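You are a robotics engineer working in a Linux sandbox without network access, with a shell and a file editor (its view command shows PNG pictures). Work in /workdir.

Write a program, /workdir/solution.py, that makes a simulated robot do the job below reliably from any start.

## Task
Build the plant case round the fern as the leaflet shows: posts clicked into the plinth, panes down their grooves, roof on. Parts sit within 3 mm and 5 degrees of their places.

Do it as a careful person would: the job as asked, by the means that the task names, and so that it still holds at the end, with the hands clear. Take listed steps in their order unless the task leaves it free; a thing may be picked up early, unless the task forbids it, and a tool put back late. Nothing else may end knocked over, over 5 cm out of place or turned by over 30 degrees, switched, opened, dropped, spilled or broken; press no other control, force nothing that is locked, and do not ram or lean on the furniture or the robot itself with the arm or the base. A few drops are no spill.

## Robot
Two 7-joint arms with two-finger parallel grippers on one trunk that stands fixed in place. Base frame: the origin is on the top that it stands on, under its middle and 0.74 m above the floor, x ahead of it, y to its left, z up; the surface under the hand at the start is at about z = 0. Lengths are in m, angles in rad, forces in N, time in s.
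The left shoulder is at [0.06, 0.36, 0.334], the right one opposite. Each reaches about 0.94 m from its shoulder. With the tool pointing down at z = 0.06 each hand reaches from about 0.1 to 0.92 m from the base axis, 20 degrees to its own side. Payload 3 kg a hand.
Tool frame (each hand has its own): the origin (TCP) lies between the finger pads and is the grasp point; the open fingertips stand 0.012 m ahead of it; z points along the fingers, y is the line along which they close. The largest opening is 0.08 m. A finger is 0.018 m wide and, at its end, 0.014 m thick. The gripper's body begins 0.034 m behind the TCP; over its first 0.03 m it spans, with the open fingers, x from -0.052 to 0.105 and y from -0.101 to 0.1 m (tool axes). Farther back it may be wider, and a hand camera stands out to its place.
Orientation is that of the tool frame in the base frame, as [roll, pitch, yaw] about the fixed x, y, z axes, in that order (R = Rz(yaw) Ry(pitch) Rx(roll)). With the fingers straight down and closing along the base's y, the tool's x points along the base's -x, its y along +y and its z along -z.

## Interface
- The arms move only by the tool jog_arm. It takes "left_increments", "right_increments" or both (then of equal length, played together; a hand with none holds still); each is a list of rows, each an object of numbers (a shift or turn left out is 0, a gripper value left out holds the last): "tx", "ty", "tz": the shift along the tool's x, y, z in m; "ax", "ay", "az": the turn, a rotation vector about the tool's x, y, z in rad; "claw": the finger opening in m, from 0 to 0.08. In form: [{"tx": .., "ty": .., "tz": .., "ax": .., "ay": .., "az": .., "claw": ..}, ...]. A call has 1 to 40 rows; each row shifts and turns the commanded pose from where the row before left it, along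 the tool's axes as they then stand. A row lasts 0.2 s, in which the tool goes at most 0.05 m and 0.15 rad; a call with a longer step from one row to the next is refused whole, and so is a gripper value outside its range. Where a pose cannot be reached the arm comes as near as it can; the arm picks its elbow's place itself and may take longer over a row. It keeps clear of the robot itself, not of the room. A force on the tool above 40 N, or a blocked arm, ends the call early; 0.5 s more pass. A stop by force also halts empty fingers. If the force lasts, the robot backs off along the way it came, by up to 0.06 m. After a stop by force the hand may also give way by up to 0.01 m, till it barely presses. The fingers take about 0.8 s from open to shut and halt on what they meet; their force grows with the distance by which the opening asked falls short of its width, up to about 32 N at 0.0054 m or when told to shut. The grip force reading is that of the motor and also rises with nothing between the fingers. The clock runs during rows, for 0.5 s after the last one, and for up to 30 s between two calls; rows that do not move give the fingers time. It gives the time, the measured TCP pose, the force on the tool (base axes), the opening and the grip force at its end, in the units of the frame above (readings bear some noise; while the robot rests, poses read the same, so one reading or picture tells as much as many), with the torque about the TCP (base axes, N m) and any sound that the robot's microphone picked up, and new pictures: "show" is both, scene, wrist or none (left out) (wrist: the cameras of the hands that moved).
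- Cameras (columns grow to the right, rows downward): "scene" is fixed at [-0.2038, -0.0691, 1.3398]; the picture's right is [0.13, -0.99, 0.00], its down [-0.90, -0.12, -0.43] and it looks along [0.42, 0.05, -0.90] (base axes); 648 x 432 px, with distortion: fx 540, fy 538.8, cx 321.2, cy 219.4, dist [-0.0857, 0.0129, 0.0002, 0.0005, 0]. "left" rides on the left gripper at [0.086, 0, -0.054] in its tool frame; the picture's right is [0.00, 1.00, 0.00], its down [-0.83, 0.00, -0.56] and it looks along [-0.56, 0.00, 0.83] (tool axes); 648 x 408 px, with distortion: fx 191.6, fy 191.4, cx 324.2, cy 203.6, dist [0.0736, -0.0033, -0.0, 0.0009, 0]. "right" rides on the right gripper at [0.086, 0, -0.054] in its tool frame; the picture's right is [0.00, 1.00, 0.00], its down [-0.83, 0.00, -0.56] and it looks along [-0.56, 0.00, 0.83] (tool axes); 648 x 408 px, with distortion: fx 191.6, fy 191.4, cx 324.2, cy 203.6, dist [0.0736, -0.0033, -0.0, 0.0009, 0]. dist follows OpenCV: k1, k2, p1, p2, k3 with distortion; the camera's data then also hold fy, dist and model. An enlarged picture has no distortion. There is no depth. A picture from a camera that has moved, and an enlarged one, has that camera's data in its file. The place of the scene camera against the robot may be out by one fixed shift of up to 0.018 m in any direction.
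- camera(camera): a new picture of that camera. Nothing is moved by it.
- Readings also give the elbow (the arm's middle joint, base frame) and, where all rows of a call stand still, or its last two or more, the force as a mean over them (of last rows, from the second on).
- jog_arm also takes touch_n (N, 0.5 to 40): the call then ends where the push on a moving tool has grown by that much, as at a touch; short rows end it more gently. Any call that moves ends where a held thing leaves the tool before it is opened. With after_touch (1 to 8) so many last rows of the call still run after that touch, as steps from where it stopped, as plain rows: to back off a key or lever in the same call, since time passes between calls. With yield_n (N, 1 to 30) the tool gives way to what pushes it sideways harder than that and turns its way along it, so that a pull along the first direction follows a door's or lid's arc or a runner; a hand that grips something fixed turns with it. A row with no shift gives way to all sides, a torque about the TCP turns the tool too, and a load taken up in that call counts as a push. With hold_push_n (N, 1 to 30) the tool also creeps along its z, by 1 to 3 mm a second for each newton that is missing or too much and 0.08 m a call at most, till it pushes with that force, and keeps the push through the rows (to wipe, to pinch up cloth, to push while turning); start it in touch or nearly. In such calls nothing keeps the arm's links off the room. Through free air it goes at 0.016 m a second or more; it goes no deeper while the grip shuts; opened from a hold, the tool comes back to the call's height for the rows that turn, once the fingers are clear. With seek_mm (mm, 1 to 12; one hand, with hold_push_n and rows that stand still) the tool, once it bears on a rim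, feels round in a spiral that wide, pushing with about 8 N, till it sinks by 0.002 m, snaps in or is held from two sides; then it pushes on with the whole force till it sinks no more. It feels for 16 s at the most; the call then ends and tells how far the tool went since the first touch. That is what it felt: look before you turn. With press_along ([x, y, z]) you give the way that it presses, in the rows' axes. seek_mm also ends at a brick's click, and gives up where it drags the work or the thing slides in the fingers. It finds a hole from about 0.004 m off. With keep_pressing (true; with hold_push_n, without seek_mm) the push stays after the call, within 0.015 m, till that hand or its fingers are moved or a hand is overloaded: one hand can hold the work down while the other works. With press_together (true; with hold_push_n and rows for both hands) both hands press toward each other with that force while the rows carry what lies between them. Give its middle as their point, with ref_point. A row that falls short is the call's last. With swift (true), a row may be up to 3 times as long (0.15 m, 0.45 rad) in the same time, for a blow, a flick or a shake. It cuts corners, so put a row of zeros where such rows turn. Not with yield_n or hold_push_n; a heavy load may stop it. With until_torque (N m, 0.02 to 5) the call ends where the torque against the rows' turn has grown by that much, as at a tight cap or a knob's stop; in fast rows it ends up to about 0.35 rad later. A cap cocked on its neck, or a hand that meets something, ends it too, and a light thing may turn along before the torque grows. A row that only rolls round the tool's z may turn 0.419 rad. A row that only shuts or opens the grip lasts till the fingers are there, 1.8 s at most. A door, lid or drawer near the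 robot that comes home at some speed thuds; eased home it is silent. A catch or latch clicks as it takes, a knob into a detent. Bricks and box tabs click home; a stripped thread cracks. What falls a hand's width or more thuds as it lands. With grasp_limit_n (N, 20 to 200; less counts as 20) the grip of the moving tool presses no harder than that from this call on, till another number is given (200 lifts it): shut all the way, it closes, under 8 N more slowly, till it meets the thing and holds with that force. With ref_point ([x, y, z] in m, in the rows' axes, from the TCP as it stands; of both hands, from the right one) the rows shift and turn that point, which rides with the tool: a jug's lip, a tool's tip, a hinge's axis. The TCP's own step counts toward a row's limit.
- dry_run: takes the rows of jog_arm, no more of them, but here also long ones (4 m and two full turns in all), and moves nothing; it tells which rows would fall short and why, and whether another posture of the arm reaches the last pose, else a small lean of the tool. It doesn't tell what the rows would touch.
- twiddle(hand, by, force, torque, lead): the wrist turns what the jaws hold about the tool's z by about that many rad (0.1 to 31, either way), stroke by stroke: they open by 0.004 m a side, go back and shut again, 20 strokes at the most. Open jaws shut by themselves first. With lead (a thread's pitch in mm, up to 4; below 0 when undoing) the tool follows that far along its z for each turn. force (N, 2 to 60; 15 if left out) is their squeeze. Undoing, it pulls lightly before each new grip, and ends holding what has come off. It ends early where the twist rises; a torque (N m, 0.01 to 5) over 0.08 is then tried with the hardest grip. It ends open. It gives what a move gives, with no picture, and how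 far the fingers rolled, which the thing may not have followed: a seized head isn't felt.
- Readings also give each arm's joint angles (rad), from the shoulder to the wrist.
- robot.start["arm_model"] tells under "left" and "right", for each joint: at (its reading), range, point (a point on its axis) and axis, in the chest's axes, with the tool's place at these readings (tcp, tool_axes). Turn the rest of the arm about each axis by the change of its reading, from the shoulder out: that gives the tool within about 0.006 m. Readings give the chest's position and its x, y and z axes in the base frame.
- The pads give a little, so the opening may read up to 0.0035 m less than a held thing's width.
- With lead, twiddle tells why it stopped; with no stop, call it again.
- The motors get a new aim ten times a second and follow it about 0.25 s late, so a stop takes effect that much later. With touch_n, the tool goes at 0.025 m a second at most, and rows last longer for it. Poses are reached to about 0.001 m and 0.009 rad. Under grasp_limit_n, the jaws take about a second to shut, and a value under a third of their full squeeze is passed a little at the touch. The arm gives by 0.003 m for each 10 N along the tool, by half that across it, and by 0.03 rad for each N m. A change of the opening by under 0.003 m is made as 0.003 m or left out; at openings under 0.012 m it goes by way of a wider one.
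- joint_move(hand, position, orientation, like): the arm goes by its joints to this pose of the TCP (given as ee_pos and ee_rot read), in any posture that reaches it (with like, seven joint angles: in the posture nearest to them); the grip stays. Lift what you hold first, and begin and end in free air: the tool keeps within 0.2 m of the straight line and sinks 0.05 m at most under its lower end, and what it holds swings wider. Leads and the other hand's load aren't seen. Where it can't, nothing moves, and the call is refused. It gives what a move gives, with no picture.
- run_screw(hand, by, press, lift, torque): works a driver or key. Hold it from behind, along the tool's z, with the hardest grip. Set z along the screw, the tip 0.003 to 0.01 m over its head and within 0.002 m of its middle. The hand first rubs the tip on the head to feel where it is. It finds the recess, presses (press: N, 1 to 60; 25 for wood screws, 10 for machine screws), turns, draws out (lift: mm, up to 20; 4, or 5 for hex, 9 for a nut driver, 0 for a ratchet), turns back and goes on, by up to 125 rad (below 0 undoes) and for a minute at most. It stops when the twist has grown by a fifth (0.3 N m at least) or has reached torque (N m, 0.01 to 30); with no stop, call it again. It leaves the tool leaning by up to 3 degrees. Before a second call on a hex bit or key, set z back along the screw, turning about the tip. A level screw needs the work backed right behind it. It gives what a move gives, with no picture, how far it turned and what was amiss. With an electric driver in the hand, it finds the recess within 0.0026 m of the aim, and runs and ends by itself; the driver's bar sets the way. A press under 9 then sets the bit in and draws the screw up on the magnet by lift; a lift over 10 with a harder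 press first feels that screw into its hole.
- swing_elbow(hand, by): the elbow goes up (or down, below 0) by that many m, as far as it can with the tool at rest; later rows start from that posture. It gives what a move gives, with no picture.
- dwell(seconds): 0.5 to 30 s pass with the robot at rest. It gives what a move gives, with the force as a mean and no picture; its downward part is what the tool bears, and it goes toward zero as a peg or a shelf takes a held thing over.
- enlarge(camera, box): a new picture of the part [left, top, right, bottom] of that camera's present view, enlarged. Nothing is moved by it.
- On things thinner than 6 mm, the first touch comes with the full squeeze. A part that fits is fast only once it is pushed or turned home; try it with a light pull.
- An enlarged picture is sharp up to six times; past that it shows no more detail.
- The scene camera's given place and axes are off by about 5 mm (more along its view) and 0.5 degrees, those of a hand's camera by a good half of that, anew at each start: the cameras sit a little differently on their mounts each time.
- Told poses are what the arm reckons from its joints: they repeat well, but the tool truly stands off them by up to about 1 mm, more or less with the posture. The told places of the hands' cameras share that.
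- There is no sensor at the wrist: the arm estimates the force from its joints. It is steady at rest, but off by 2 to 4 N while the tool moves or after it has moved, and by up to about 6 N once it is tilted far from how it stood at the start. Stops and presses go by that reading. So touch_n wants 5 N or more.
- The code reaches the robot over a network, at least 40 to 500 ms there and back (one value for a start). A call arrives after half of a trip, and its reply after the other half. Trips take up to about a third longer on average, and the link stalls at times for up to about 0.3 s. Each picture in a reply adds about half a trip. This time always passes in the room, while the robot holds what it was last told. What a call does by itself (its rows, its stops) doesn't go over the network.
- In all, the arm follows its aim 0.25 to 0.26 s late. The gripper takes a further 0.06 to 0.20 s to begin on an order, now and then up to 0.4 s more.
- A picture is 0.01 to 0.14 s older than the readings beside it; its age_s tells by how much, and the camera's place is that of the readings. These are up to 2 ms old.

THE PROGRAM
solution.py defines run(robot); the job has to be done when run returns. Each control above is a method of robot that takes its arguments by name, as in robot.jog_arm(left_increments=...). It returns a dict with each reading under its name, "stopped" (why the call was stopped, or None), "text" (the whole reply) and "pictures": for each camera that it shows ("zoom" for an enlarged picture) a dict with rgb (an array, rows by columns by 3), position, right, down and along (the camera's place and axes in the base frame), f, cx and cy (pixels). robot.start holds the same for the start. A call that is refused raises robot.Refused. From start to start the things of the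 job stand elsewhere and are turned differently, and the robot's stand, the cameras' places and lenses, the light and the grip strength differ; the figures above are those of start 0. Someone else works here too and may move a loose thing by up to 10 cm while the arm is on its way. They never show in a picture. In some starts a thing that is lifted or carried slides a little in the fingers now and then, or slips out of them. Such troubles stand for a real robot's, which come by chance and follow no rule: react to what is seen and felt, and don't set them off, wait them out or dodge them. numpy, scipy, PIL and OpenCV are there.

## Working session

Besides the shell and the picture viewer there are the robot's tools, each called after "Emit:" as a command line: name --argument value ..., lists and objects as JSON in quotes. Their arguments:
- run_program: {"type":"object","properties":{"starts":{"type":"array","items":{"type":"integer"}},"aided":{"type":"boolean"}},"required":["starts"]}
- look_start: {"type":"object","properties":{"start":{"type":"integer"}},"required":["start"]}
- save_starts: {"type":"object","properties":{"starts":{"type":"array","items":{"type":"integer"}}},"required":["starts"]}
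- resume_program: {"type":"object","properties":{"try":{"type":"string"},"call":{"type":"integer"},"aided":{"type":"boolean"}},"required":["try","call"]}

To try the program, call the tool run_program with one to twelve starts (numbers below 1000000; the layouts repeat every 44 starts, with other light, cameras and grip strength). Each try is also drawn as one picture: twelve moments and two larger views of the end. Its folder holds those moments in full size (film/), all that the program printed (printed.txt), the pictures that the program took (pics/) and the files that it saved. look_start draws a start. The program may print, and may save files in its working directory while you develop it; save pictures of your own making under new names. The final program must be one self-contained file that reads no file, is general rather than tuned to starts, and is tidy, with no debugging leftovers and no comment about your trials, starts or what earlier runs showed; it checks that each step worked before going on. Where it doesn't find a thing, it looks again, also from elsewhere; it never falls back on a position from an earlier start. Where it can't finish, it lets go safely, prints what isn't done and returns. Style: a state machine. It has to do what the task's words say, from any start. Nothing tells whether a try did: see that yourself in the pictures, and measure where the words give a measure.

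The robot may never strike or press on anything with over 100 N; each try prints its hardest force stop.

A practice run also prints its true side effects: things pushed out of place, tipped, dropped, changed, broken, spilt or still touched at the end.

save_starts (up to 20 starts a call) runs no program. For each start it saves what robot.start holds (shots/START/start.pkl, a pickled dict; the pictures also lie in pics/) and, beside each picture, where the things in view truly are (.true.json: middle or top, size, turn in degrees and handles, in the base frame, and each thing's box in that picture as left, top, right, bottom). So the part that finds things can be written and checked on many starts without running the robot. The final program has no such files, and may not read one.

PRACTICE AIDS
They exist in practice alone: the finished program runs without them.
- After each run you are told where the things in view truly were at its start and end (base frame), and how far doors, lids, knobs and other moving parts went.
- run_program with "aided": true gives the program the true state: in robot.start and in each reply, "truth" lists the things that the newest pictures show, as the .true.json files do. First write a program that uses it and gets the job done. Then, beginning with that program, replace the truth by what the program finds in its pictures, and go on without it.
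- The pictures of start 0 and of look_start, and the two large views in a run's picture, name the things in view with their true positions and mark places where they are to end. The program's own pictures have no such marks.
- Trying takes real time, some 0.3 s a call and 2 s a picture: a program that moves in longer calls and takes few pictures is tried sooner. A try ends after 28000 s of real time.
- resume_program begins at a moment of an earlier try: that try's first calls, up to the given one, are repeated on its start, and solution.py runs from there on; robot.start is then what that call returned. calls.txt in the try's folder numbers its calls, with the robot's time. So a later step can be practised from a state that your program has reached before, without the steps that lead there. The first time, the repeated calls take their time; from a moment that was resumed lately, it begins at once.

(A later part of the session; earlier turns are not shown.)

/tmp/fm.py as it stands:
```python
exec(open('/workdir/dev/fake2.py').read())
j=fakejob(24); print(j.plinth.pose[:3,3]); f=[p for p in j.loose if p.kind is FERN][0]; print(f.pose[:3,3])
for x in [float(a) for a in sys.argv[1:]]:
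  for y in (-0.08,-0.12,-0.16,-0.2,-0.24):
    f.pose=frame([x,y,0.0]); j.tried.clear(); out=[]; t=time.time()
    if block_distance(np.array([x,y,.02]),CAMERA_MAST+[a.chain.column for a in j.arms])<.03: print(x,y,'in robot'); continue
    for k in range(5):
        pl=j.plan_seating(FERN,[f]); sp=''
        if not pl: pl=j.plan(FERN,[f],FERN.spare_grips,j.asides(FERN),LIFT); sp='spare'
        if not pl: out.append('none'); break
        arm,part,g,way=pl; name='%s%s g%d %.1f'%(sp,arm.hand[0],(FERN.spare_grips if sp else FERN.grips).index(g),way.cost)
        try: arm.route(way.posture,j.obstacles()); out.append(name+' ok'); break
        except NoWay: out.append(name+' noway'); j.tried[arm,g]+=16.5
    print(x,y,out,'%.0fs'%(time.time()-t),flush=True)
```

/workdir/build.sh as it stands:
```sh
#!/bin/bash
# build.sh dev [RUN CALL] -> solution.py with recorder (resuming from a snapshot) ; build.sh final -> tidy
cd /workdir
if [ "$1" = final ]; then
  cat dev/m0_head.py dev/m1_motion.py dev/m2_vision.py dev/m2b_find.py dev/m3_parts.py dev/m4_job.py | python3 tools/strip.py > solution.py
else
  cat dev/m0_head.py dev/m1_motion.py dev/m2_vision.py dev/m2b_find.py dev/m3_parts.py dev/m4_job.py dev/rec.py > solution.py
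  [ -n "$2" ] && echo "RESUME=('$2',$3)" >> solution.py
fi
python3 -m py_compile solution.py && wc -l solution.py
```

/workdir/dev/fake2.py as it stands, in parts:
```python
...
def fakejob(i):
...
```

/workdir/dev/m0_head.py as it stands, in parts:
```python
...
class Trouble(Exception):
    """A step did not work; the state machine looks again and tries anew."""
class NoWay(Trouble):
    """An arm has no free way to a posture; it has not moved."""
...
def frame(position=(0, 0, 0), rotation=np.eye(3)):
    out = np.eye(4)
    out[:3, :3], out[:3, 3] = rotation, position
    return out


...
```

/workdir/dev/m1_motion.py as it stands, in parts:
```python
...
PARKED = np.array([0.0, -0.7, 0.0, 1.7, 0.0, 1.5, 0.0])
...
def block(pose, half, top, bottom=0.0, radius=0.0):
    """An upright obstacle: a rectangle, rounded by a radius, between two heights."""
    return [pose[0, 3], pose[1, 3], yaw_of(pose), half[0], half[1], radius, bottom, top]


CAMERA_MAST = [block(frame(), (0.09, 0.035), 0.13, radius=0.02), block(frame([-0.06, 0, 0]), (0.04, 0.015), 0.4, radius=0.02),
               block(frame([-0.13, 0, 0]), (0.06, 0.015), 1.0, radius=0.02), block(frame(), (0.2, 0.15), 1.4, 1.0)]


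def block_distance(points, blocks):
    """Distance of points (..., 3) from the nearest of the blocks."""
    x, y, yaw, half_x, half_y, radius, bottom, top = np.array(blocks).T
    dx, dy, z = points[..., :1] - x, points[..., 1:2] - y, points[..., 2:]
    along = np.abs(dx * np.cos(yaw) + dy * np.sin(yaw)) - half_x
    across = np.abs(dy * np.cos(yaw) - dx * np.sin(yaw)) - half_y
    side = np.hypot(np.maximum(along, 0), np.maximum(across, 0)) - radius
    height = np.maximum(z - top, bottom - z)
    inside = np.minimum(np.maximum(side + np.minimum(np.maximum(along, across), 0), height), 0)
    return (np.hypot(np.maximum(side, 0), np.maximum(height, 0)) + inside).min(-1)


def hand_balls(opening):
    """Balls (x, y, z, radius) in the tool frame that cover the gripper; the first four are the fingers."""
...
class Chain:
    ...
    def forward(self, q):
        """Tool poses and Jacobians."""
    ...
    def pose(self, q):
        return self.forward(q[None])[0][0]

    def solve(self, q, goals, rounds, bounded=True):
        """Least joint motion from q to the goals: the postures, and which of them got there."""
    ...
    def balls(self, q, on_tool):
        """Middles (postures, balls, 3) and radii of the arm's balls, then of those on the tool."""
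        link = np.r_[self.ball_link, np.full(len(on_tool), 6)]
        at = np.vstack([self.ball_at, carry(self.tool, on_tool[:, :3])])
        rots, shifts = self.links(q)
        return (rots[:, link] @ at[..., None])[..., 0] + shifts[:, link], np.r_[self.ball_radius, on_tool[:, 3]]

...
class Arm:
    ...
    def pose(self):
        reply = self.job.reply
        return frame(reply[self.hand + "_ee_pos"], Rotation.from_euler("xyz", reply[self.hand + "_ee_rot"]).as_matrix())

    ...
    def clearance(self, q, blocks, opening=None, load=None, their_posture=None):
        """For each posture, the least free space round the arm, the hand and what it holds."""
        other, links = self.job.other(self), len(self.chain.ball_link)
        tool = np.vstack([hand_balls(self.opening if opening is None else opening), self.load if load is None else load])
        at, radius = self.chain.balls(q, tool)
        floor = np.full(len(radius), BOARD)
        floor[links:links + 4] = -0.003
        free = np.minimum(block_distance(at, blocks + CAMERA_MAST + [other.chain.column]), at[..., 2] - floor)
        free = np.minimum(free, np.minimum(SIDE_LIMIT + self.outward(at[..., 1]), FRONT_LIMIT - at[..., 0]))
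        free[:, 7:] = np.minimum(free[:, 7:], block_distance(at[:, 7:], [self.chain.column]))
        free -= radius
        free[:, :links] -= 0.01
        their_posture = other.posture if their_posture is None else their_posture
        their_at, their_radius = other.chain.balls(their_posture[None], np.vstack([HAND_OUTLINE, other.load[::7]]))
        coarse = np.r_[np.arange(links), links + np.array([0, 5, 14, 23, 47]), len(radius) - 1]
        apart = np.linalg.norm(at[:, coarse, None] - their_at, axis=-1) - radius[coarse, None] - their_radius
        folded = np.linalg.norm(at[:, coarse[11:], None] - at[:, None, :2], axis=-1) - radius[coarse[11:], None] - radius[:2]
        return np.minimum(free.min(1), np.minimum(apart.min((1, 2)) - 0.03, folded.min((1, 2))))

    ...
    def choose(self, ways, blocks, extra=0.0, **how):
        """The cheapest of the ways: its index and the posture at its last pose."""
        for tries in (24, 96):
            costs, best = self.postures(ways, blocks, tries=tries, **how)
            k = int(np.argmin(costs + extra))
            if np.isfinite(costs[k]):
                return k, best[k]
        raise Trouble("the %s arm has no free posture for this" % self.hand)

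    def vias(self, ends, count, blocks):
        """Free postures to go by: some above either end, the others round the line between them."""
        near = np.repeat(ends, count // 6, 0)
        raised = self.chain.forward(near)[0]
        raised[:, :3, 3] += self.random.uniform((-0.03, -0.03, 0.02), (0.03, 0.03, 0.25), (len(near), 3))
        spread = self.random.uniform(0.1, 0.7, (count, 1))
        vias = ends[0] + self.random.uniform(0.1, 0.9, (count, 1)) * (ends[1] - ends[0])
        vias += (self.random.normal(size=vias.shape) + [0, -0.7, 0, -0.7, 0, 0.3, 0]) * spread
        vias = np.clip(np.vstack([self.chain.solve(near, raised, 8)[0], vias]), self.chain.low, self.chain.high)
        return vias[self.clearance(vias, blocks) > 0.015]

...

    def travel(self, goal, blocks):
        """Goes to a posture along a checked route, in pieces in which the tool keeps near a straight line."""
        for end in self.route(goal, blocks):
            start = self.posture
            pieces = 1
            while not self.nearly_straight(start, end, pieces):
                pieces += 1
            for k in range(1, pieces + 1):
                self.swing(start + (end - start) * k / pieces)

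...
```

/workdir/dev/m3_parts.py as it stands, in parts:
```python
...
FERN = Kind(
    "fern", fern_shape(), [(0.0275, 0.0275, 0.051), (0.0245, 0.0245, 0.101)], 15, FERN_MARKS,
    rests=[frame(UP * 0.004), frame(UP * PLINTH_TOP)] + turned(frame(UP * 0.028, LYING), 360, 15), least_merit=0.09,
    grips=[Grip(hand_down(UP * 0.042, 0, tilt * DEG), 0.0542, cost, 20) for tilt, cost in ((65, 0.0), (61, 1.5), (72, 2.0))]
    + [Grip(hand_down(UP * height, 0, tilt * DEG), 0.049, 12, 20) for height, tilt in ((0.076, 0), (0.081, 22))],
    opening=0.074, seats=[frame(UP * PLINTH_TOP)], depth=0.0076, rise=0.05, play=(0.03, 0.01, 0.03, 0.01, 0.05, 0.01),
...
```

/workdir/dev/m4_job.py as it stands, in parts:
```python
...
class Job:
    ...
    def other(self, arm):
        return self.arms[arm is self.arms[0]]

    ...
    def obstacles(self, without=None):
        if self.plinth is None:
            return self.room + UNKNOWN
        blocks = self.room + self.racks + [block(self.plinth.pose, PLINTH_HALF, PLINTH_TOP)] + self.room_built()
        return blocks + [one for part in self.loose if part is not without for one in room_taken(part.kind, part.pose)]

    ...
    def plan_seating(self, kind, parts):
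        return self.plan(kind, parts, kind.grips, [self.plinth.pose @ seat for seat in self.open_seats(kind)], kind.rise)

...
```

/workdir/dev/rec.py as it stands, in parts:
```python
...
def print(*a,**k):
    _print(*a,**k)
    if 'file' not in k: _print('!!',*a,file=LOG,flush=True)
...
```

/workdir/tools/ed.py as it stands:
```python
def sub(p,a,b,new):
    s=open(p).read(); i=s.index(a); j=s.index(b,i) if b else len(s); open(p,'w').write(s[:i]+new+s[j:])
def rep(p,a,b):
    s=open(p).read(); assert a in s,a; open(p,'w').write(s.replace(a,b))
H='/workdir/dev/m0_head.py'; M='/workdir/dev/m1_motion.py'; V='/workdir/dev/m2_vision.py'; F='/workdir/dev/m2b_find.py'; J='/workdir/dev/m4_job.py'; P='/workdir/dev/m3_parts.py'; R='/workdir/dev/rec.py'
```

```bash
cd /workdir && cat > /tmp/e3.py <<'EOF'
exec(open('/workdir/tools/ed.py').read())
sub(M,'    def vias(self','    def travel','''    def vias(self, ends, count, blocks, room):
        """Free postures to go by: some above either end, the others round the line between them."""
        near = np.repeat(ends, count // 6, 0)
        raised = self.chain.forward(near)[0]
        raised[:, :3, 3] += self.random.uniform((-0.03, -0.03, 0.02), (0.03, 0.03, 0.25), (len(near), 3))
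        spread = self.random.uniform(0.1, 0.7, (count, 1))
        vias = ends[0] + self.random.uniform(0.1, 0.9, (count, 1)) * (ends[1] - ends[0])
        vias += (self.random.normal(size=vias.shape) + [0, -0.7, 0, -0.7, 0, 0.3, 0]) * spread
        vias = np.clip(np.vstack([self.chain.solve(near, raised, 8)[0], vias]), self.chain.low, self.chain.high)
        return vias[self.clearance(vias, blocks) > 0.75 * room]

    def escapes(self, q, blocks):
        """Postures on a few ways out of a narrow place: each step goes to where there is the most room."""
        heads, trail = np.tile(q, (6, 1)), []
        for _ in range(14):
            steps = np.clip(heads[:, None] + self.random.normal(size=(6, 40, 7)) * 0.07, self.chain.low, self.chain.high)
            free = self.clearance(steps.reshape(-1, 7), blocks).reshape(6, 40)
            heads = steps[np.arange(6), np.argmax(free + 0.02 * np.linalg.norm(steps - q, axis=2), 1)]
            trail.append(heads)
        return np.vstack(trail[1::2])

    def route(self, goal, blocks):
        """Postures to go through, straight in the joints, that keep the arm and its load clear."""
        nodes = np.array([self.posture, goal])
        for count, room in ((0, 0.02), (90, 0.02), (240, 0.02), (240, 0.01)):
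            if count:
                nodes = np.vstack([nodes, self.vias(nodes[:2], count, blocks, room)])
            if count > 90:
                nodes = np.vstack([nodes] + [self.escapes(end, blocks) for end in nodes[:2]])
            needs = np.clip(self.clearance(nodes, blocks) - 0.003, [-1, -1] + [0.002] * (len(nodes) - 2), room)

            @lru_cache(None)
            def free(a, b):
                share = np.linspace(0, 1, int(np.abs(nodes[b] - nodes[a]).max() / 0.04) + 6)
                need = np.minimum(room, np.minimum(needs[a] + 5 * room * share, needs[b] + 5 * room * (1 - share)))
                return all((self.clearance(nodes[a] + share[some, None] * (nodes[b] - nodes[a]), blocks) > need[some]).all()
                           for some in (slice(2, None, 5), slice(None)))

            lengths = np.linalg.norm(nodes[:, None] - nodes, axis=2) + 0.3
            for _ in range(1 + 3 * count):
                onward, path = dijkstra(lengths, indices=1, return_predecessors=True)[1], [0]
                while path[-1] != 1:
                    path.append(onward[path[-1]])
                blocked = [leg for leg in zip(path, path[1:]) if not free(*leg)]
                if not blocked:
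                    return nodes[path[1:]]
                for a, b in blocked:
                    lengths[a, b] = lengths[b, a] = 1e3
        raise NoWay("the %s arm has no free way" % self.hand)

''')
EOF
python3 /tmp/e3.py; sed -i 's/try: arm.route(way.posture,j.obstacles()); out.append(name+. ok.); break/try: j.reply[arm.hand+"_opening"]=FERN.opening; rt=arm.route(way.posture,j.obstacles()); out.append(name+" ok %d"%len(rt)); break/' /tmp/fm.py; (python3 /tmp/fm.py -0.03 0.03 > /tmp/a.txt &  python3 /tmp/fm.py 0.0 0.06 > /tmp/b.txt; wait); cat /tmp/a.txt /tmp/b.txt | grep -v robot
```

```text
[ 0.367 -0.039  0.   ]
[ 0.066 -0.172  0.   ]
-0.03 -0.12 ['r g4 3.9 noway', 'l g4 4.4 noway', 'r g4 3.8 noway', 'r g4 3.6 noway', 'r g4 3.9 noway'] 111s
-0.03 -0.16 ['r g1 2.2 noway', 'r g0 3.3 noway', 'r g4 2.5 noway', 'r g0 3.1 noway', 'r g1 2.1 noway'] 64s
-0.03 -0.2 ['r g0 3.0 noway', 'r g1 2.1 noway', 'r g0 3.0 noway', 'r g1 2.1 noway', 'r g0 3.0 ok 4'] 53s
-0.03 -0.24 ['r g0 3.0 noway', 'r g1 2.0 noway', 'r g0 3.0 noway', 'r g1 2.0 noway', 'r g0 3.0 noway'] 59s
0.03 -0.12 ['l g4 1.7 ok 1'] 3s
0.03 -0.16 ['l g4 1.9 ok 2'] 3s
0.03 -0.2 ['r g0 3.3 noway', 'r g1 3.5 noway', 'l g4 5.8 noway', 'r g1 3.5 ok 5'] 46s
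[ 0.367 -0.039  0.   ]
[ 0.066 -0.172  0.   ]
0.0 -0.12 ['l g4 2.4 ok 1'] 18s
0.0 -0.16 ['r g0 3.1 noway', 'r g4 3.6 ok 2'] 21s
0.0 -0.2 ['r g0 3.0 noway', 'r g1 2.1 noway', 'r g0 3.0 noway', 'r g1 2.1 noway', 'r g1 2.0 noway'] 61s
0.0 -0.24 ['r g0 3.4 noway', 'r g1 3.4 noway', 'r g0 3.4 noway', 'r g1 3.4 noway', 'r g0 3.4 noway'] 61s
0.06 -0.12 ['l g4 0.7 ok 1'] 4s
0.06 -0.16 ['l g4 2.2 ok 1'] 3s
0.06 -0.2 ['r g0 2.8 ok 1'] 1s
```

```bash
cd /workdir && cat > /tmp/fm2.py <<'EOF'
exec(open('/workdir/dev/fake2.py').read())
j=fakejob(24); f=[p for p in j.loose if p.kind is FERN][0]
for x,y in ((0,-.2),(0,-.24),(-.03,-.12),(0.06,-.2)):
    f.pose=frame([x,y,0.0]); arm,part,g,way=j.plan_seating(FERN,[f]); q=way.posture
    at,r=arm.chain.balls(q[None],hand_balls(.074)); T=arm.chain.pose(q)
    print(x,y,arm.hand,q,'tcp',T[:3,3],'z',T[:3,2],'elbow',at[0,2:4].mean(0),'wrist',at[0,11])
    sh=np.linspace(0,1,11)[:,None]; Q=PARKED+sh*(q-PARKED); print('  clear',arm.clearance(Q,j.obstacles())); print('  tcp',arm.chain.forward(Q)[0][::2,:3,3].round(2).tolist())
print(arm.chain.low,arm.chain.high)
EOF
python3 /tmp/fm2.py
```

```text
0 -0.2 right [ 0.322 -0.578  2.303  2.635  0.037  1.202 -0.46 ] tcp [-0.053 -0.186  0.067] z [ 0.875 -0.235 -0.423] elbow [-0.167 -0.371  0.568] wrist [-0.212 -0.184  0.226]
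  clear [ 0.112  0.08   0.113  0.049 -0.014 -0.066 -0.055 -0.087 -0.1   -0.057  0.011]
  tcp [[0.39, -0.36, 0.79], [0.37, -0.11, 0.67], [0.25, 0.05, 0.49], [0.09, 0.07, 0.31], [-0.02, -0.03, 0.15], [-0.05, -0.19, 0.07]]
0 -0.24 right [ 0.559 -0.846  2.113  2.619  0.467  1.384 -0.686] tcp [-0.047 -0.213  0.067] z [ 0.785 -0.453 -0.423] elbow [-0.202 -0.441  0.512] wrist [-0.213 -0.182  0.217]
  clear [ 0.112  0.074  0.102  0.031 -0.027 -0.051 -0.077 -0.102 -0.094 -0.045  0.009]
  tcp [[0.39, -0.36, 0.79], [0.34, -0.1, 0.68], [0.19, 0.05, 0.52], [0.03, 0.06, 0.33], [-0.06, -0.06, 0.17], [-0.05, -0.21, 0.07]]
-0.03 -0.12 right [ 1.408 -0.248  0.968  2.854  2.636 -0.274  1.549] tcp [-0.03  -0.12   0.151] z [ 0.097  0.362 -0.927] elbow [-0.012 -0.381  0.652] wrist [-0.135 -0.17   0.344]
  clear [ 0.112  0.088  0.104  0.121  0.118  0.082  0.042 -0.018 -0.066 -0.044  0.008]
  tcp [[0.39, -0.36, 0.79], [0.4, -0.07, 0.71], [0.28, 0.13, 0.61], [0.13, 0.18, 0.46], [-0.0, 0.09, 0.28], [-0.03, -0.12, 0.15]]
0.06 -0.2 right [0.357 0.396 0.527 2.687 0.221 1.186 0.237] tcp [ 0.107 -0.173  0.067] z [-0.785 -0.453 -0.423] elbow [ 0.221 -0.256  0.598] wrist [ 0.249 -0.115  0.232]
  clear [0.112 0.131 0.134 0.12  0.112 0.127 0.104 0.078 0.058 0.048 0.003]
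  tcp [[0.39, -0.36, 0.79], [0.49, -0.27, 0.62], [0.49, -0.18, 0.43], [0.41, -0.13, 0.25], [0.27, -0.13, 0.13], [0.11, -0.17, 0.07]]
[-2.802 -1.668 -2.802  0.135 -2.802 -0.516 -3.588] [2.802 1.668 2.802 3.007 2.802 3.064 2.017]
```

```bash
cd /workdir && cat > /tmp/e4.py <<'EOF'
exec(open('/workdir/tools/ed.py').read())
old=open('/workdir/bak/024/m1_motion.py').read()
sub(M,'    def vias(self','    def travel',old[old.index('    def vias(self'):old.index('    def travel')].replace('raise Trouble(','raise NoWay('))
sub(M,'CAMERA_MAST = ','def block_distance','''CAMERA_MAST = [block(frame(), (0.09, 0.035), 0.13, radius=0.02),
               block(frame([-0.06, 0, 0]), (0.04, 0.015), 0.4, radius=0.02),
               block(frame([-0.13, 0, 0]), (0.06, 0.015), 1.0, radius=0.02),
               block(frame(), (0.2, 0.15), 1.4, 1.0)]
BEHIND = block(frame([-0.45, 0, 0]), (0.3, 1.0), 0.36)      # no camera sees there, so no hand goes there


''')
rep(M,'blocks + CAMERA_MAST + [other.chain.column])','blocks + CAMERA_MAST + [BEHIND, other.chain.column])')
EOF
python3 /tmp/e4.py; (python3 /tmp/fm.py -0.03 0.03 > /tmp/a.txt &  python3 /tmp/fm.py 0.0 0.06 > /tmp/b.txt; wait); cat /tmp/a.txt /tmp/b.txt | grep -v robot
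```

```text
[ 0.367 -0.039  0.   ]
[ 0.066 -0.172  0.   ]
-0.03 -0.12 ['r g4 4.3 noway', 'none'] 36s
-0.03 -0.16 ['r g4 5.5 noway', 'l g4 2.4 noway', 'r g4 3.7 noway', 'l g4 1.7 noway', 'r g4 5.4 noway'] 37s
-0.03 -0.2 ['none'] 16s
-0.03 -0.24 ['none'] 16s
0.03 -0.12 ['l g4 1.7 ok 1'] 3s
0.03 -0.16 ['l g4 2.1 ok 1'] 15s
0.03 -0.2 ['l g4 5.8 noway', 'l g4 5.8 noway', 'l g4 5.0 noway', 'l g4 5.8 noway', 'l g4 5.8 noway'] 62s
[ 0.367 -0.039  0.   ]
[ 0.066 -0.172  0.   ]
0.0 -0.12 ['l g4 2.4 ok 1'] 17s
0.0 -0.16 ['l g4 2.9 ok 2'] 6s
0.0 -0.2 ['l g4 5.3 noway', 'none'] 32s
0.0 -0.24 ['none'] 16s
0.06 -0.12 ['l g4 0.7 ok 1'] 3s
0.06 -0.16 ['l g3 1.5 ok 2'] 16s
0.06 -0.2 ['r g0 2.8 ok 1'] 1s
```

```bash
cd /workdir && ./build.sh dev
```

```text
1814 solution.py
```

Emit:
run_program --starts '[0,7,2,4,24,41,8,9,10,11,13,14]' --aided true

```text
start 0: the program ran to its end; ended at 2127 s after 1341 calls; force stops 2, the hardest at 40 N; side effects: none; picture: runs/025_start0/film.png
truly, at the start (base frame, m): slate plinth middle [0.354, -0.064, 0.015], turned -98.0 degrees; potted button fern middle [0.302, -0.24, 0.06], turned -35.0 degrees; long pane middle [0.489, -0.375, 0.075], turned -90.0 degrees; short pane middle [0.324, -0.375, 0.075], turned -90.0 degrees; short pane middle [0.379, -0.375, 0.075], turned -90.0 degrees; long pane middle [0.434, -0.375, 0.075], turned -90.0 degrees; hipped roof middle [0.471, 0.279, 0.047], turned -99.0 degrees; corner post middle [0.247, 0.35, 0.087], turned -93.0 degrees; corner post middle [0.243, 0.28, 0.087], turned -93.0 degrees; corner post middle [0.239, 0.21, 0.087], turned -93.0 degrees; corner post middle [0.235, 0.14, 0.087], turned -93.0 degrees; case leaflet middle [0.64, -0.07, 0.133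], turned -90.0 degrees; potted snake plant middle [0.652, 0.485, 0.289], turned 90.0 degrees; right case parts board middle [0.37, -0.375, 0.019], turned -90.0 degrees; left case parts board middle [0.346, 0.239, 0.014], turned -93.0 degrees; yellow cloth middle [0.447, 0.548, 0.025], its own corners [[0.515, 0.613, 0.001], [0.461, 0.528, 0.001], [0.366, 0.416, 0.001], [0.409, 0.641, 0.004]], 25% lying open
truly, at the end (base frame, m): slate plinth middle [0.354, -0.064, 0.015], turned -99.0 degrees; potted button fern middle [0.354, -0.063, 0.073], turned -119.0 degrees; long pane middle [0.489, -0.375, 0.075], turned -90.0 degrees; short pane middle [0.324, -0.375, 0.075], turned -90.0 degrees; short pane middle [0.379, -0.375, 0.075], turned -90.0 degrees; long pane middle [0.434, -0.375, 0.075], turned -90.0 degrees; hipped roof middle [0.471, 0.28, 0.047], turned -99.0 degrees; corner post middle [0.247, 0.35, 0.087], turned -93.0 degrees; corner post middle [0.243, 0.28, 0.087], turned -93.0 degrees; corner post middle [0.34, 0.237, 0.018], turned 96.0 degrees; corner post middle [0.402, -0.153, 0.082], turned 171.0 degrees
carry_over: the right arm was stopped on its way
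back_out: the post does not go in
back_out: the post does not go in
back_out: the post does not go in
back_out: the post does not go in
back_out: the post does not go in
back_out: the post does not go in
carry_over: the case is not where it was seen
back_out: the post does not go in
carry_over: the case is not where it was seen
back_out: the post does not go in
carry_over: the case is not where it was seen
back_out: the post does not go in
carry_over: the case is not where it was seen
not done: post, post, post, long pane, long pane, short pane, short pane, roof
t 2126.4 calls 1340 cpu 196 MB 414

start 7: the program ran to its end; ended at 606 s after 368 calls; force stops 0; side effects: none; picture: runs/025_start7/film.png
truly, at the start (base frame, m): slate plinth middle [0.389, -0.081, 0.015], turned 163.0 degrees; potted button fern middle [0.152, -0.202, 0.027], turned -90.0 degrees; long pane middle [0.488, -0.375, 0.075], turned -90.0 degrees; short pane middle [0.323, -0.375, 0.075], turned -90.0 degrees; short pane middle [0.378, -0.375, 0.075], turned -90.0 degrees; long pane middle [0.433, -0.375, 0.075], turned -90.0 degrees; hipped roof middle [0.394, 0.287, 0.047], turned 1.0 degrees; corner post middle [0.251, 0.348, 0.087], turned -93.0 degrees; corner post middle [0.247, 0.278, 0.087], turned -93.0 degrees; corner post middle [0.243, 0.208, 0.087], turned -93.0 degrees; corner post middle [0.24, 0.138, 0.087], turned -93.0 degrees; potted snake plant middle [0.653, 0.485, 0.289], turned 90.0 degrees; case leaflet middle [0.64, -0.07, 0.133], turned -90.0 degrees; right case parts board middle [0.37, -0.375, 0.019], turned -90.0 degrees; left case parts board middle [0.35, 0.238, 0.014], turned -93.0 degrees; yellow cloth middle [0.448, 0.548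, 0.025], its own corners [[0.516, 0.612, 0.001], [0.461, 0.528, 0.001], [0.366, 0.416, 0.001], [0.409, 0.641, 0.004]], 25% lying open
truly, at the end (base frame, m): slate plinth middle [0.389, -0.081, 0.015], turned 163.0 degrees; potted button fern middle [0.389, -0.083, 0.073], turned 10.0 degrees; long pane middle [0.371, -0.139, 0.088], turned -16.0 degrees; short pane middle [0.465, -0.105, 0.088], turned -107.0 degrees; short pane middle [0.311, -0.059, 0.088], turned -107.0 degrees; long pane middle [0.405, -0.023, 0.088], turned -16.0 degrees; hipped roof middle [0.388, -0.082, 0.188], turned -17.0 degrees; corner post middle [0.295, -0.116, 0.082], turned 164.0 degrees; corner post middle [0.482, -0.047, 0.082], turned 73.0 degrees; corner post middle [0.329, -0.001, 0.082], turned 163.0 degrees; corner post middle [0.448, -0.162, 0.082], turned 163.0 degrees
the fern does not sit well
the case is built
t 605.7 calls 368 cpu 102 MB 409

start 2: the program ran to its end; ended at 806 s after 399 calls; force stops 0; side effects: none; picture: runs/025_start2/film.png
truly, at the start (base frame, m): slate plinth middle [0.355, -0.043, 0.015], turned 179.0 degrees; potted button fern middle [0.234, -0.143, 0.027], turned 14.0 degrees; long pane middle [0.489, -0.375, 0.075], turned -90.0 degrees; short pane middle [0.324, -0.375, 0.075], turned -90.0 degrees; short pane middle [0.379, -0.375, 0.075], turned -90.0 degrees; long pane middle [0.434, -0.375, 0.075], turned -90.0 degrees; hipped roof middle [0.358, 0.301, 0.047], turned -89.0 degrees; corner post middle [0.239, 0.341, 0.087], turned -85.0 degrees; corner post middle [0.245, 0.271, 0.087], turned -85.0 degrees; corner post middle [0.252, 0.201, 0.087], turned -85.0 degrees; corner post middle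 [0.258, 0.132, 0.087], turned -85.0 degrees; case leaflet middle [0.644, -0.074, 0.133], turned -89.0 degrees; potted snake plant middle [0.652, 0.485, 0.289], turned 90.0 degrees; right case parts board middle [0.37, -0.375, 0.019], turned -90.0 degrees; left case parts board middle [0.353, 0.246, 0.014], turned -85.0 degrees; yellow cloth middle [0.447, 0.548, 0.025], its own corners [[0.515, 0.613, 0.001], [0.461, 0.528, 0.001], [0.366, 0.416, 0.001], [0.409, 0.641, 0.004]], 25% lying open
truly, at the end (base frame, m): slate plinth middle [0.355, -0.043, 0.015], turned 179.0 degrees; potted button fern middle [0.354, -0.042, 0.073], turned 123.0 degrees; long pane middle [0.489, -0.375, 0.075], turned -90.0 degrees; short pane middle [0.324, -0.375, 0.075], turned -90.0 degrees; short pane middle [0.379, -0.375, 0.075], turned -90.0 degrees; long pane middle [0.434, -0.375, 0.075], turned -90.0 degrees; hipped roof middle [0.358, 0.301, 0.047], turned -89.0 degrees; corner post middle [0.436, 0.015, 0.082], turned -2.0 degrees; corner post middle [0.18, 0.119, 0.009], turned 0.0 degrees; corner post middle [0.274, -0.102, 0.082], turned -91.0 degrees; corner post middle [0.434, -0.105, 0.082], turned -91.0 degrees
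truly, parts that move: brown carton right top flap turns from 90 (shut) to 0 (open) degrees: -0 at the start, -0 to -0 on the way, -0 at the end
carry_over: the right arm was stopped on its way
lay_aside: there is no place to put the post down
take: the hand met something at the post
the post has to be taken in another way
approach: no arm can take the post
approach: no post is to be seen
the post has to be taken in another way
approach: no arm can take the post
approach: no post is to be seen
approach: no post is to be seen
approach: no post is to be seen
approach: no post is to be seen
the post has to be taken in another way
sight: the post has to be taken in another way
not done: post, long pane, long pane, short pane, short pane, roof
t 806.0 calls 399 cpu 222 MB 435

start 4: the program ran to its end; ended at 563 s after 365 calls; force stops 0; side effects: none; picture: runs/025_start4/film.png
truly, at the start (base frame, m): slate plinth middle [0.361, 0.068, 0.015], turned -86.0 degrees; potted button fern middle [0.214, -0.196, 0.06], turned 16.0 degrees; long pane middle [0.489, -0.225, 0.075], turned -90.0 degrees; short pane middle [0.324, -0.225, 0.075], turned -90.0 degrees; short pane middle [0.379, -0.225, 0.075], turned -90.0 degrees; long pane middle [0.434, -0.225, 0.075], turned -90.0 degrees; hipped roof middle [0.396, 0.32, 0.047], turned -97.0 degrees; corner post middle [0.257, 0.505, 0.087], turned -89.0 degrees; corner post middle [0.258, 0.435, 0.087], turned -89.0 degrees; corner post middle [0.259, 0.365, 0.087], turned -89.0 degrees; corner post middle [0.26, 0.295, 0.087], turned -89.0 degrees; case leaflet middle [0.64, 0.08, 0.133], turned -90.0 degrees; potted snake plant middle [0.652, 0.635, 0.289], turned 90.0 degrees; left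 case parts board middle [0.363, 0.402, 0.014], turned -89.0 degrees; yellow cloth middle [0.447, 0.698, 0.025], its own corners [[0.515, 0.763, 0.001], [0.461, 0.678, 0.001], [0.366, 0.566, 0.001], [0.409, 0.791, 0.004]], 25% lying open; right case parts board middle [0.37, -0.225, 0.019], turned -90.0 degrees
truly, at the end (base frame, m): slate plinth middle [0.36, 0.068, 0.015], turned -86.0 degrees; potted button fern middle [0.359, 0.067, 0.073], turned 50.0 degrees; long pane middle [0.3, 0.064, 0.088], turned -85.0 degrees; short pane middle [0.366, -0.013, 0.088], turned 4.0 degrees; short pane middle [0.355, 0.147, 0.088], turned 4.0 degrees; long pane middle [0.42, 0.072, 0.088], turned -86.0 degrees; hipped roof middle [0.361, 0.067, 0.188], turned -86.0 degrees; corner post middle [0.425, -0.008, 0.082], turned -176.0 degrees; corner post middle [0.306, -0.016, 0.082], turned 95.0 degrees; corner post middle [0.294, 0.143, 0.082], turned -85.0 degrees; corner post middle [0.414, 0.152, 0.082], turned -176.0 degrees
approach: no short pane is to be seen
the case is built
t 563.0 calls 365 cpu 88 MB 407

start 24: the program ran to its end; ended at 516 s after 323 calls; force stops 0; side effects: none; picture: runs/025_start24/film.png
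truly, at the start (base frame, m): slate plinth middle [0.367, -0.039, 0.015], turned -86.0 degrees; potted button fern middle [0.066, -0.172, 0.051], turned -71.0 degrees; long pane middle [0.439, -0.325, 0.075], turned -90.0 degrees; short pane middle [0.274, -0.325, 0.075], turned -90.0 degrees; short pane middle [0.329, -0.325, 0.075], turned -90.0 degrees; long pane middle [0.384, -0.325, 0.075], turned -90.0 degrees; hipped roof middle [0.424, 0.323, 0.047], turned 146.0 degrees; corner post middle [0.215, 0.39, 0.087], turned -90.0 degrees; corner post middle [0.215, 0.32, 0.087], turned -90.0 degrees; corner post middle [0.215, 0.25, 0.087], turned -90.0 degrees; corner post middle [0.215, 0.18, 0.087], turned -90.0 degrees; potted snake plant middle [0.602, 0.535, 0.289], turned 90.0 degrees; case leaflet middle [0.59, -0.02, 0.133], turned -90.0 degrees; right case parts board middle [0.32, -0.325, 0.019], turned -90.0 degrees; left case parts board middle [0.32, 0.285, 0.014], turned -90.0 degrees; yellow cloth middle [0.397, 0.598, 0.025], its own corners [[0.465, 0.663, 0.001], [0.411, 0.578, 0.001], [0.316, 0.466, 0.001], [0.359, 0.691, 0.004]], 25% lying open
truly, at the end (base frame, m): slate plinth middle [0.367, -0.039, 0.015], turned -86.0 degrees; potted button fern middle [0.365, -0.038, 0.073], turned -7.0 degrees; long pane middle [0.427, -0.035, 0.088], turned -86.0 degrees; short pane middle [0.372, -0.119, 0.088], turned 4.0 degrees; short pane middle [0.362, 0.042, 0.088], turned 4.0 degrees; long pane middle [0.307, -0.043, 0.088], turned -86.0 degrees; hipped roof middle [0.367, -0.04, 0.188], turned 94.0 degrees; corner post middle [0.312, -0.123, 0.082], turned 94.0 degrees; corner post middle [0.301, 0.037, 0.082], turned 94.0 degrees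; corner post middle [0.432, -0.115, 0.082], turned -176.0 degrees; corner post middle [0.421, 0.045, 0.082], turned -86.0 degrees
carry_over: the left arm has no free way
the case is built
t 516.0 calls 321 cpu 77 MB 380

start 41: the program ran to its end; ended at 753 s after 355 calls; force stops 0; side effects: none; picture: runs/025_start41/film.png
truly, at the start (base frame, m): slate plinth middle [0.383, -0.048, 0.015], turned 163.0 degrees; potted button fern middle [0.224, -0.339, 0.06], turned 113.0 degrees; long pane middle [0.488, -0.375, 0.075], turned -90.0 degrees; short pane middle [0.323, -0.375, 0.075], turned -90.0 degrees; short pane middle [0.378, -0.375, 0.075], turned -90.0 degrees; long pane middle [0.433, -0.375, 0.075], turned -90.0 degrees; hipped roof middle [0.438, 0.291, 0.047], turned -75.0 degrees; corner post middle [0.254, 0.356, 0.087], turned -92.0 degrees; corner post middle [0.252, 0.286, 0.087], turned -92.0 degrees; corner post middle [0.249, 0.216, 0.087], turned -92.0 degrees; corner post middle [0.247, 0.146, 0.087], turned -92.0 degrees; case leaflet middle [0.64, -0.07, 0.133], turned -90.0 degrees; potted snake plant middle [0.653, 0.485, 0.289], turned 90.0 degrees; right case parts board middle [0.37, -0.375, 0.019], turned -90.0 degrees; left case parts board middle [0.355, 0.247, 0.014], turned -92.0 degrees
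truly, at the end (base frame, m): slate plinth middle [0.383, -0.048, 0.015], turned 163.0 degrees; potted button fern middle [0.382, -0.049, 0.073], turned 126.0 degrees; long pane middle [0.4, 0.009, 0.088], turned -17.0 degrees; short pane middle [0.459, -0.072, 0.088], turned -107.0 degrees; short pane middle [0.306, -0.025, 0.088], turned -107.0 degrees; long pane middle [0.365, -0.106, 0.088], turned -17.0 degrees; hipped roof middle [0.382, -0.049, 0.188], turned 163.0 degrees; corner post middle [0.289, -0.082, 0.082], turned 163.0 degrees; corner post middle [0.324, 0.033, 0.082], turned 163.0 degrees; corner post middle [0.477, -0.015, 0.082], turned 73.0 degrees; corner post middle [0.442, -0.129, 0.082], turned -107.0 degrees
truly, parts that move: brown carton right top flap turns from 90 (shut) to 0 (open) degrees: -0 at the start, -0 to -0 on the way, -0 at the end
the left arm has no free way
approach: no arm can take the fern
the left arm has no free way
the left arm has no free way
the left arm has no free way
the left arm has no free way
the left arm has no free way
approach: no arm can take the fern
the left arm has no free way
the left arm has no free way
the case is built
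t 752.9 calls 355 cpu 280 MB 412

start 8: the program ran to its end; ended at 505 s after 309 calls; force stops 0; side effects: none; picture: runs/025_start8/film.png
truly, at the start (base frame, m): slate plinth middle [0.381, -0.018, 0.015], turned -64.0 degrees; potted button fern middle [0.117, -0.23, 0.051], turned 69.0 degrees; long pane middle [0.488, -0.325, 0.075], turned -90.0 degrees; short pane middle [0.323, -0.325, 0.075], turned -90.0 degrees; short pane middle [0.378, -0.325, 0.075], turned -90.0 degrees; long pane middle [0.433, -0.325, 0.075], turned -90.0 degrees; hipped roof middle [0.398, 0.346, 0.047], turned 174.0 degrees; corner post middle [0.24, 0.386, 0.087], turned -87.0 degrees; corner post middle [0.244, 0.316, 0.087], turned -87.0 degrees; corner post middle [0.248, 0.247, 0.087], turned -87.0 degrees; corner post middle [0.252, 0.177, 0.087], turned -87.0 degrees; case leaflet middle [0.64, -0.02, 0.133], turned -90.0 degrees; left case parts board middle [0.351, 0.287, 0.014], turned -87.0 degrees; potted snake plant middle [0.653, 0.535, 0.289], turned 90.0 degrees; right case parts board middle [0.37, -0.325, 0.019], turned -90.0 degrees
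truly, at the end (base frame, m): slate plinth middle [0.381, -0.018, 0.015], turned -64.0 degrees; potted button fern middle [0.382, -0.017, 0.073], turned 96.0 degrees; long pane middle [0.435, 0.009, 0.088], turned -64.0 degrees; short pane middle [0.416, -0.09, 0.088], turned -154.0 degrees; short pane middle [0.347, 0.055, 0.088], turned 26.0 degrees; long pane middle [0.327, -0.043, 0.088], turned -65.0 degrees; hipped roof middle [0.382, -0.017, 0.188], turned 116.0 degrees; corner post middle [0.292, 0.028, 0.082], turned 117.0 degrees; corner post middle [0.362, -0.116, 0.082], turned 117.0 degrees; corner post middle [0.47, -0.063, 0.082], turned -154.0 degrees; corner post middle [0.4, 0.081, 0.082], turned -154.0 degrees
the case is built
t 504.8 calls 309 cpu 70 MB 387

start 9: the program ran to its end; ended at 468 s after 308 calls; force stops 0; side effects: none; picture: runs/025_start9/film.png
truly, at the start (base frame, m): slate plinth middle [0.415, -0.031, 0.015], turned -99.0 degrees; potted button fern middle [0.247, -0.181, 0.06], turned 180.0 degrees; long pane middle [0.489, -0.325, 0.075], turned -90.0 degrees; short pane middle [0.324, -0.325, 0.075], turned -90.0 degrees; short pane middle [0.379, -0.325, 0.075], turned -90.0 degrees; long pane middle [0.434, -0.325, 0.075], turned -90.0 degrees; hipped roof middle [0.391, 0.251, 0.047], turned -102.0 degrees; corner post middle [0.25, 0.391, 0.087], turned -88.0 degrees; corner post middle [0.252, 0.321, 0.087], turned -88.0 degrees; corner post middle [0.254, 0.251, 0.087], turned -88.0 degrees; corner post middle [0.256, 0.181, 0.087], turned -88.0 degrees; left case parts board middle [0.358, 0.289, 0.014], turned -88.0 degrees; case leaflet middle [0.642, 0.065, 0.133], turned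 -91.0 degrees; potted snake plant middle [0.652, 0.535, 0.289], turned 90.0 degrees; right case parts board middle [0.37, -0.325, 0.019], turned -90.0 degrees; yellow cloth middle [0.447, 0.598, 0.025], its own corners [[0.515, 0.663, 0.001], [0.461, 0.578, 0.001], [0.366, 0.466, 0.001], [0.409, 0.691, 0.004]], 25% lying open
truly, at the end (base frame, m): slate plinth middle [0.415, -0.031, 0.015], turned -98.0 degrees; potted button fern middle [0.415, -0.032, 0.073], turned -176.0 degrees; long pane middle [0.474, -0.04, 0.088], turned 82.0 degrees; short pane middle [0.403, -0.111, 0.088], turned -8.0 degrees; short pane middle [0.427, 0.047, 0.088], turned -8.0 degrees; long pane middle [0.355, -0.022, 0.088], turned -98.0 degrees; hipped roof middle [0.415, -0.031, 0.188], turned -98.0 degrees; corner post middle [0.462, -0.119, 0.082], turned -99.0 degrees; corner post middle [0.344, -0.102, 0.082], turned -99.0 degrees; corner post middle [0.367, 0.056, 0.082], turned 171.0 degrees; corner post middle [0.486, 0.039, 0.082], turned -98.0 degrees
the case is built
t 468.3 calls 308 cpu 73 MB 387

start 10: the program ran to its end; ended at 491 s after 309 calls; force stops 0; side effects: none; picture: runs/025_start10/film.png
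truly, at the start (base frame, m): slate plinth middle [0.353, -0.077, 0.015], turned -122.0 degrees; potted button fern middle [0.228, -0.268, 0.06], turned 27.0 degrees; long pane middle [0.488, -0.375, 0.075], turned -90.0 degrees; short pane middle [0.323, -0.375, 0.075], turned -90.0 degrees; short pane middle [0.378, -0.375, 0.075], turned -90.0 degrees; long pane middle [0.433, -0.375, 0.075], turned -90.0 degrees; hipped roof middle [0.434, 0.287, 0.047], turned -11.0 degrees; corner post middle [0.249, 0.348, 0.087], turned -88.0 degrees; corner post middle [0.251, 0.278, 0.087], turned -88.0 degrees; corner post middle [0.254, 0.208, 0.087], turned -88.0 degrees; corner post middle [0.256, 0.138, 0.087], turned -88.0 degrees; case leaflet middle [0.645, -0.073, 0.133], turned -89.0 degrees; right case parts board middle [0.37, -0.375, 0.019], turned -90.0 degrees; potted snake plant middle [0.653, 0.485, 0.289], turned 90.0 degrees
truly, at the end (base frame, m): slate plinth middle [0.353, -0.077, 0.015], turned -121.0 degrees; potted button fern middle [0.352, -0.078, 0.073], turned -5.0 degrees; long pane middle [0.405, -0.108, 0.088], turned 58.0 degrees; short pane middle [0.311, -0.145, 0.088], turned -31.0 degrees; short pane middle [0.395, -0.009, 0.088], turned -31.0 degrees; long pane middle [0.302, -0.047, 0.088], turned -121.0 degrees; hipped roof middle [0.353, -0.078, 0.188], turned -121.0 degrees; corner post middle [0.26, -0.114, 0.082], turned 59.0 degrees; corner post middle [0.344, 0.022, 0.082], turned 148.0 degrees; corner post middle [0.446, -0.041, 0.082], turned -122.0 degrees; corner post middle [0.363, -0.177, 0.082], turned -31.0 degrees
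the case is built
t 490.7 calls 309 cpu 73 MB 380

start 11: the program ran to its end; ended at 570 s after 311 calls; force stops 0; side effects: none; picture: runs/025_start11/film.png
truly, at the start (base frame, m): slate plinth middle [0.405, -0.067, 0.015], turned 102.0 degrees; potted button fern middle [0.266, -0.257, 0.06], turned -86.0 degrees; long pane middle [0.488, -0.375, 0.075], turned -90.0 degrees; short pane middle [0.323, -0.375, 0.075], turned -90.0 degrees; short pane middle [0.378, -0.375, 0.075], turned -90.0 degrees; long pane middle [0.433, -0.375, 0.075], turned -90.0 degrees; hipped roof middle [0.395, 0.311, 0.047], turned -24.0 degrees; corner post middle [0.24, 0.351, 0.087], turned -91.0 degrees; corner post middle [0.238, 0.281, 0.087], turned -91.0 degrees; corner post middle [0.237, 0.211, 0.087], turned -91.0 degrees; corner post middle [0.236, 0.141, 0.087], turned -91.0 degrees; case leaflet middle [0.64, -0.07, 0.133], turned -90.0 degrees; left case parts board middle [0.343, 0.244, 0.014], turned -91.0 degrees; right case parts board middle [0.37, -0.375, 0.019], turned -90.0 degrees; potted snake plant middle [0.653, 0.485, 0.289], turned 90.0 degrees
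truly, at the end (base frame, m): slate plinth middle [0.405, -0.067, 0.015], turned 102.0 degrees; potted button fern middle [0.406, -0.067, 0.073], turned -89.0 degrees; long pane middle [0.464, -0.054, 0.088], turned -78.0 degrees; short pane middle [0.422, -0.146, 0.088], turned 11.0 degrees; short pane middle [0.389, 0.01, 0.088], turned 12.0 degrees; long pane middle [0.347, -0.079, 0.088], turned -78.0 degrees; hipped roof middle [0.406, -0.067, 0.188], turned -78.0 degrees; corner post middle [0.362, -0.158, 0.082], turned 102.0 degrees; corner post middle [0.33, -0.001, 0.082], turned -168.0 degrees; corner post middle [0.447, 0.023, 0.082], turned -168.0 degrees; corner post middle [0.48, -0.133, 0.082], turned -168.0 degrees
the case is built
t 570.1 calls 309 cpu 73 MB 389

start 13: the program ran to its end; ended at 619 s after 316 calls; force stops 0; side effects: none; picture: runs/025_start13/film.png
truly, at the start (base frame, m): slate plinth middle [0.371, -0.08, 0.015], turned -80.0 degrees; potted button fern middle [0.223, -0.239, 0.06], turned 151.0 degrees; long pane middle [0.488, -0.375, 0.075], turned -90.0 degrees; short pane middle [0.323, -0.375, 0.075], turned -90.0 degrees; short pane middle [0.378, -0.375, 0.075], turned -90.0 degrees; long pane middle [0.433, -0.375, 0.075], turned -90.0 degrees; hipped roof middle [0.409, 0.173, 0.047], turned 80.0 degrees; corner post middle [0.255, 0.358, 0.087], turned -90.0 degrees; corner post middle [0.256, 0.288, 0.087], turned -90.0 degrees; corner post middle [0.256, 0.218, 0.087], turned -90.0 degrees; corner post middle [0.257, 0.148, 0.087], turned -90.0 degrees; case leaflet middle [0.648, -0.069, 0.133], turned -90.0 degrees; left case parts board middle [0.361, 0.254, 0.014],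 turned -90.0 degrees; potted snake plant middle [0.653, 0.485, 0.289], turned 90.0 degrees; right case parts board middle [0.37, -0.375, 0.019], turned -90.0 degrees
truly, at the end (base frame, m): slate plinth middle [0.371, -0.08, 0.015], turned -80.0 degrees; potted button fern middle [0.371, -0.08, 0.073], turned 131.0 degrees; long pane middle [0.429, -0.069, 0.088], turned 100.0 degrees; short pane middle [0.384, -0.158, 0.088], turned 10.0 degrees; short pane middle [0.357, 0.0, 0.088], turned 10.0 degrees; long pane middle [0.311, -0.09, 0.088], turned -80.0 degrees; hipped roof middle [0.371, -0.08, 0.188], turned 100.0 degrees; corner post middle [0.298, -0.012, 0.082], turned 100.0 degrees; corner post middle [0.416, 0.009, 0.082], turned -170.0 degrees; corner post middle [0.326, -0.169, 0.082], turned -170.0 degrees; corner post middle [0.444, -0.148, 0.082], turned -80.0 degrees
the case is built
t 619.2 calls 316 cpu 73 MB 380

start 14: the program ran to its end; ended at 528 s after 326 calls; force stops 0; side effects: none; picture: runs/025_start14/film.png
truly, at the start (base frame, m): slate plinth middle [0.339, 0.02, 0.015], turned -114.0 degrees; potted button fern middle [0.136, -0.202, 0.027], turned -97.0 degrees; long pane middle [0.488, -0.275, 0.075], turned -90.0 degrees; short pane middle [0.323, -0.275, 0.075], turned -90.0 degrees; short pane middle [0.378, -0.275, 0.075], turned -90.0 degrees; long pane middle [0.433, -0.275, 0.075], turned -90.0 degrees; hipped roof middle [0.396, 0.337, 0.047], turned 109.0 degrees; corner post middle [0.253, 0.44, 0.087], turned -92.0 degrees; corner post middle [0.252, 0.37, 0.087], turned -92.0 degrees; corner post middle [0.25, 0.3, 0.087], turned -92.0 degrees; corner post middle [0.248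, 0.23, 0.087], turned -92.0 degrees; case leaflet middle [0.644, 0.058, 0.133], turned -90.0 degrees; potted snake plant middle [0.653, 0.585, 0.289], turned 90.0 degrees; left case parts board middle [0.356, 0.332, 0.014], turned -92.0 degrees
truly, at the end (base frame, m): slate plinth middle [0.338, 0.02, 0.015], turned -114.0 degrees; potted button fern middle [0.339, 0.02, 0.073], turned -27.0 degrees; long pane middle [0.284, 0.044, 0.088], turned -114.0 degrees; short pane middle [0.307, -0.053, 0.088], turned -24.0 degrees; short pane middle [0.371, 0.093, 0.088], turned -24.0 degrees; long pane middle [0.394, -0.004, 0.088], turned -114.0 degrees; hipped roof middle [0.339, 0.019, 0.188], turned 66.0 degrees; corner post middle [0.316, 0.118, 0.082], turned 156.0 degrees; corner post middle [0.251, -0.029, 0.082], turned 66.0 degrees; corner post middle [0.361, -0.077, 0.082], turned -114.0 degrees; corner post middle [0.426, 0.069, 0.082], turned -114.0 degrees
the case is built
t 528.3 calls 326 cpu 96 MB 400
```

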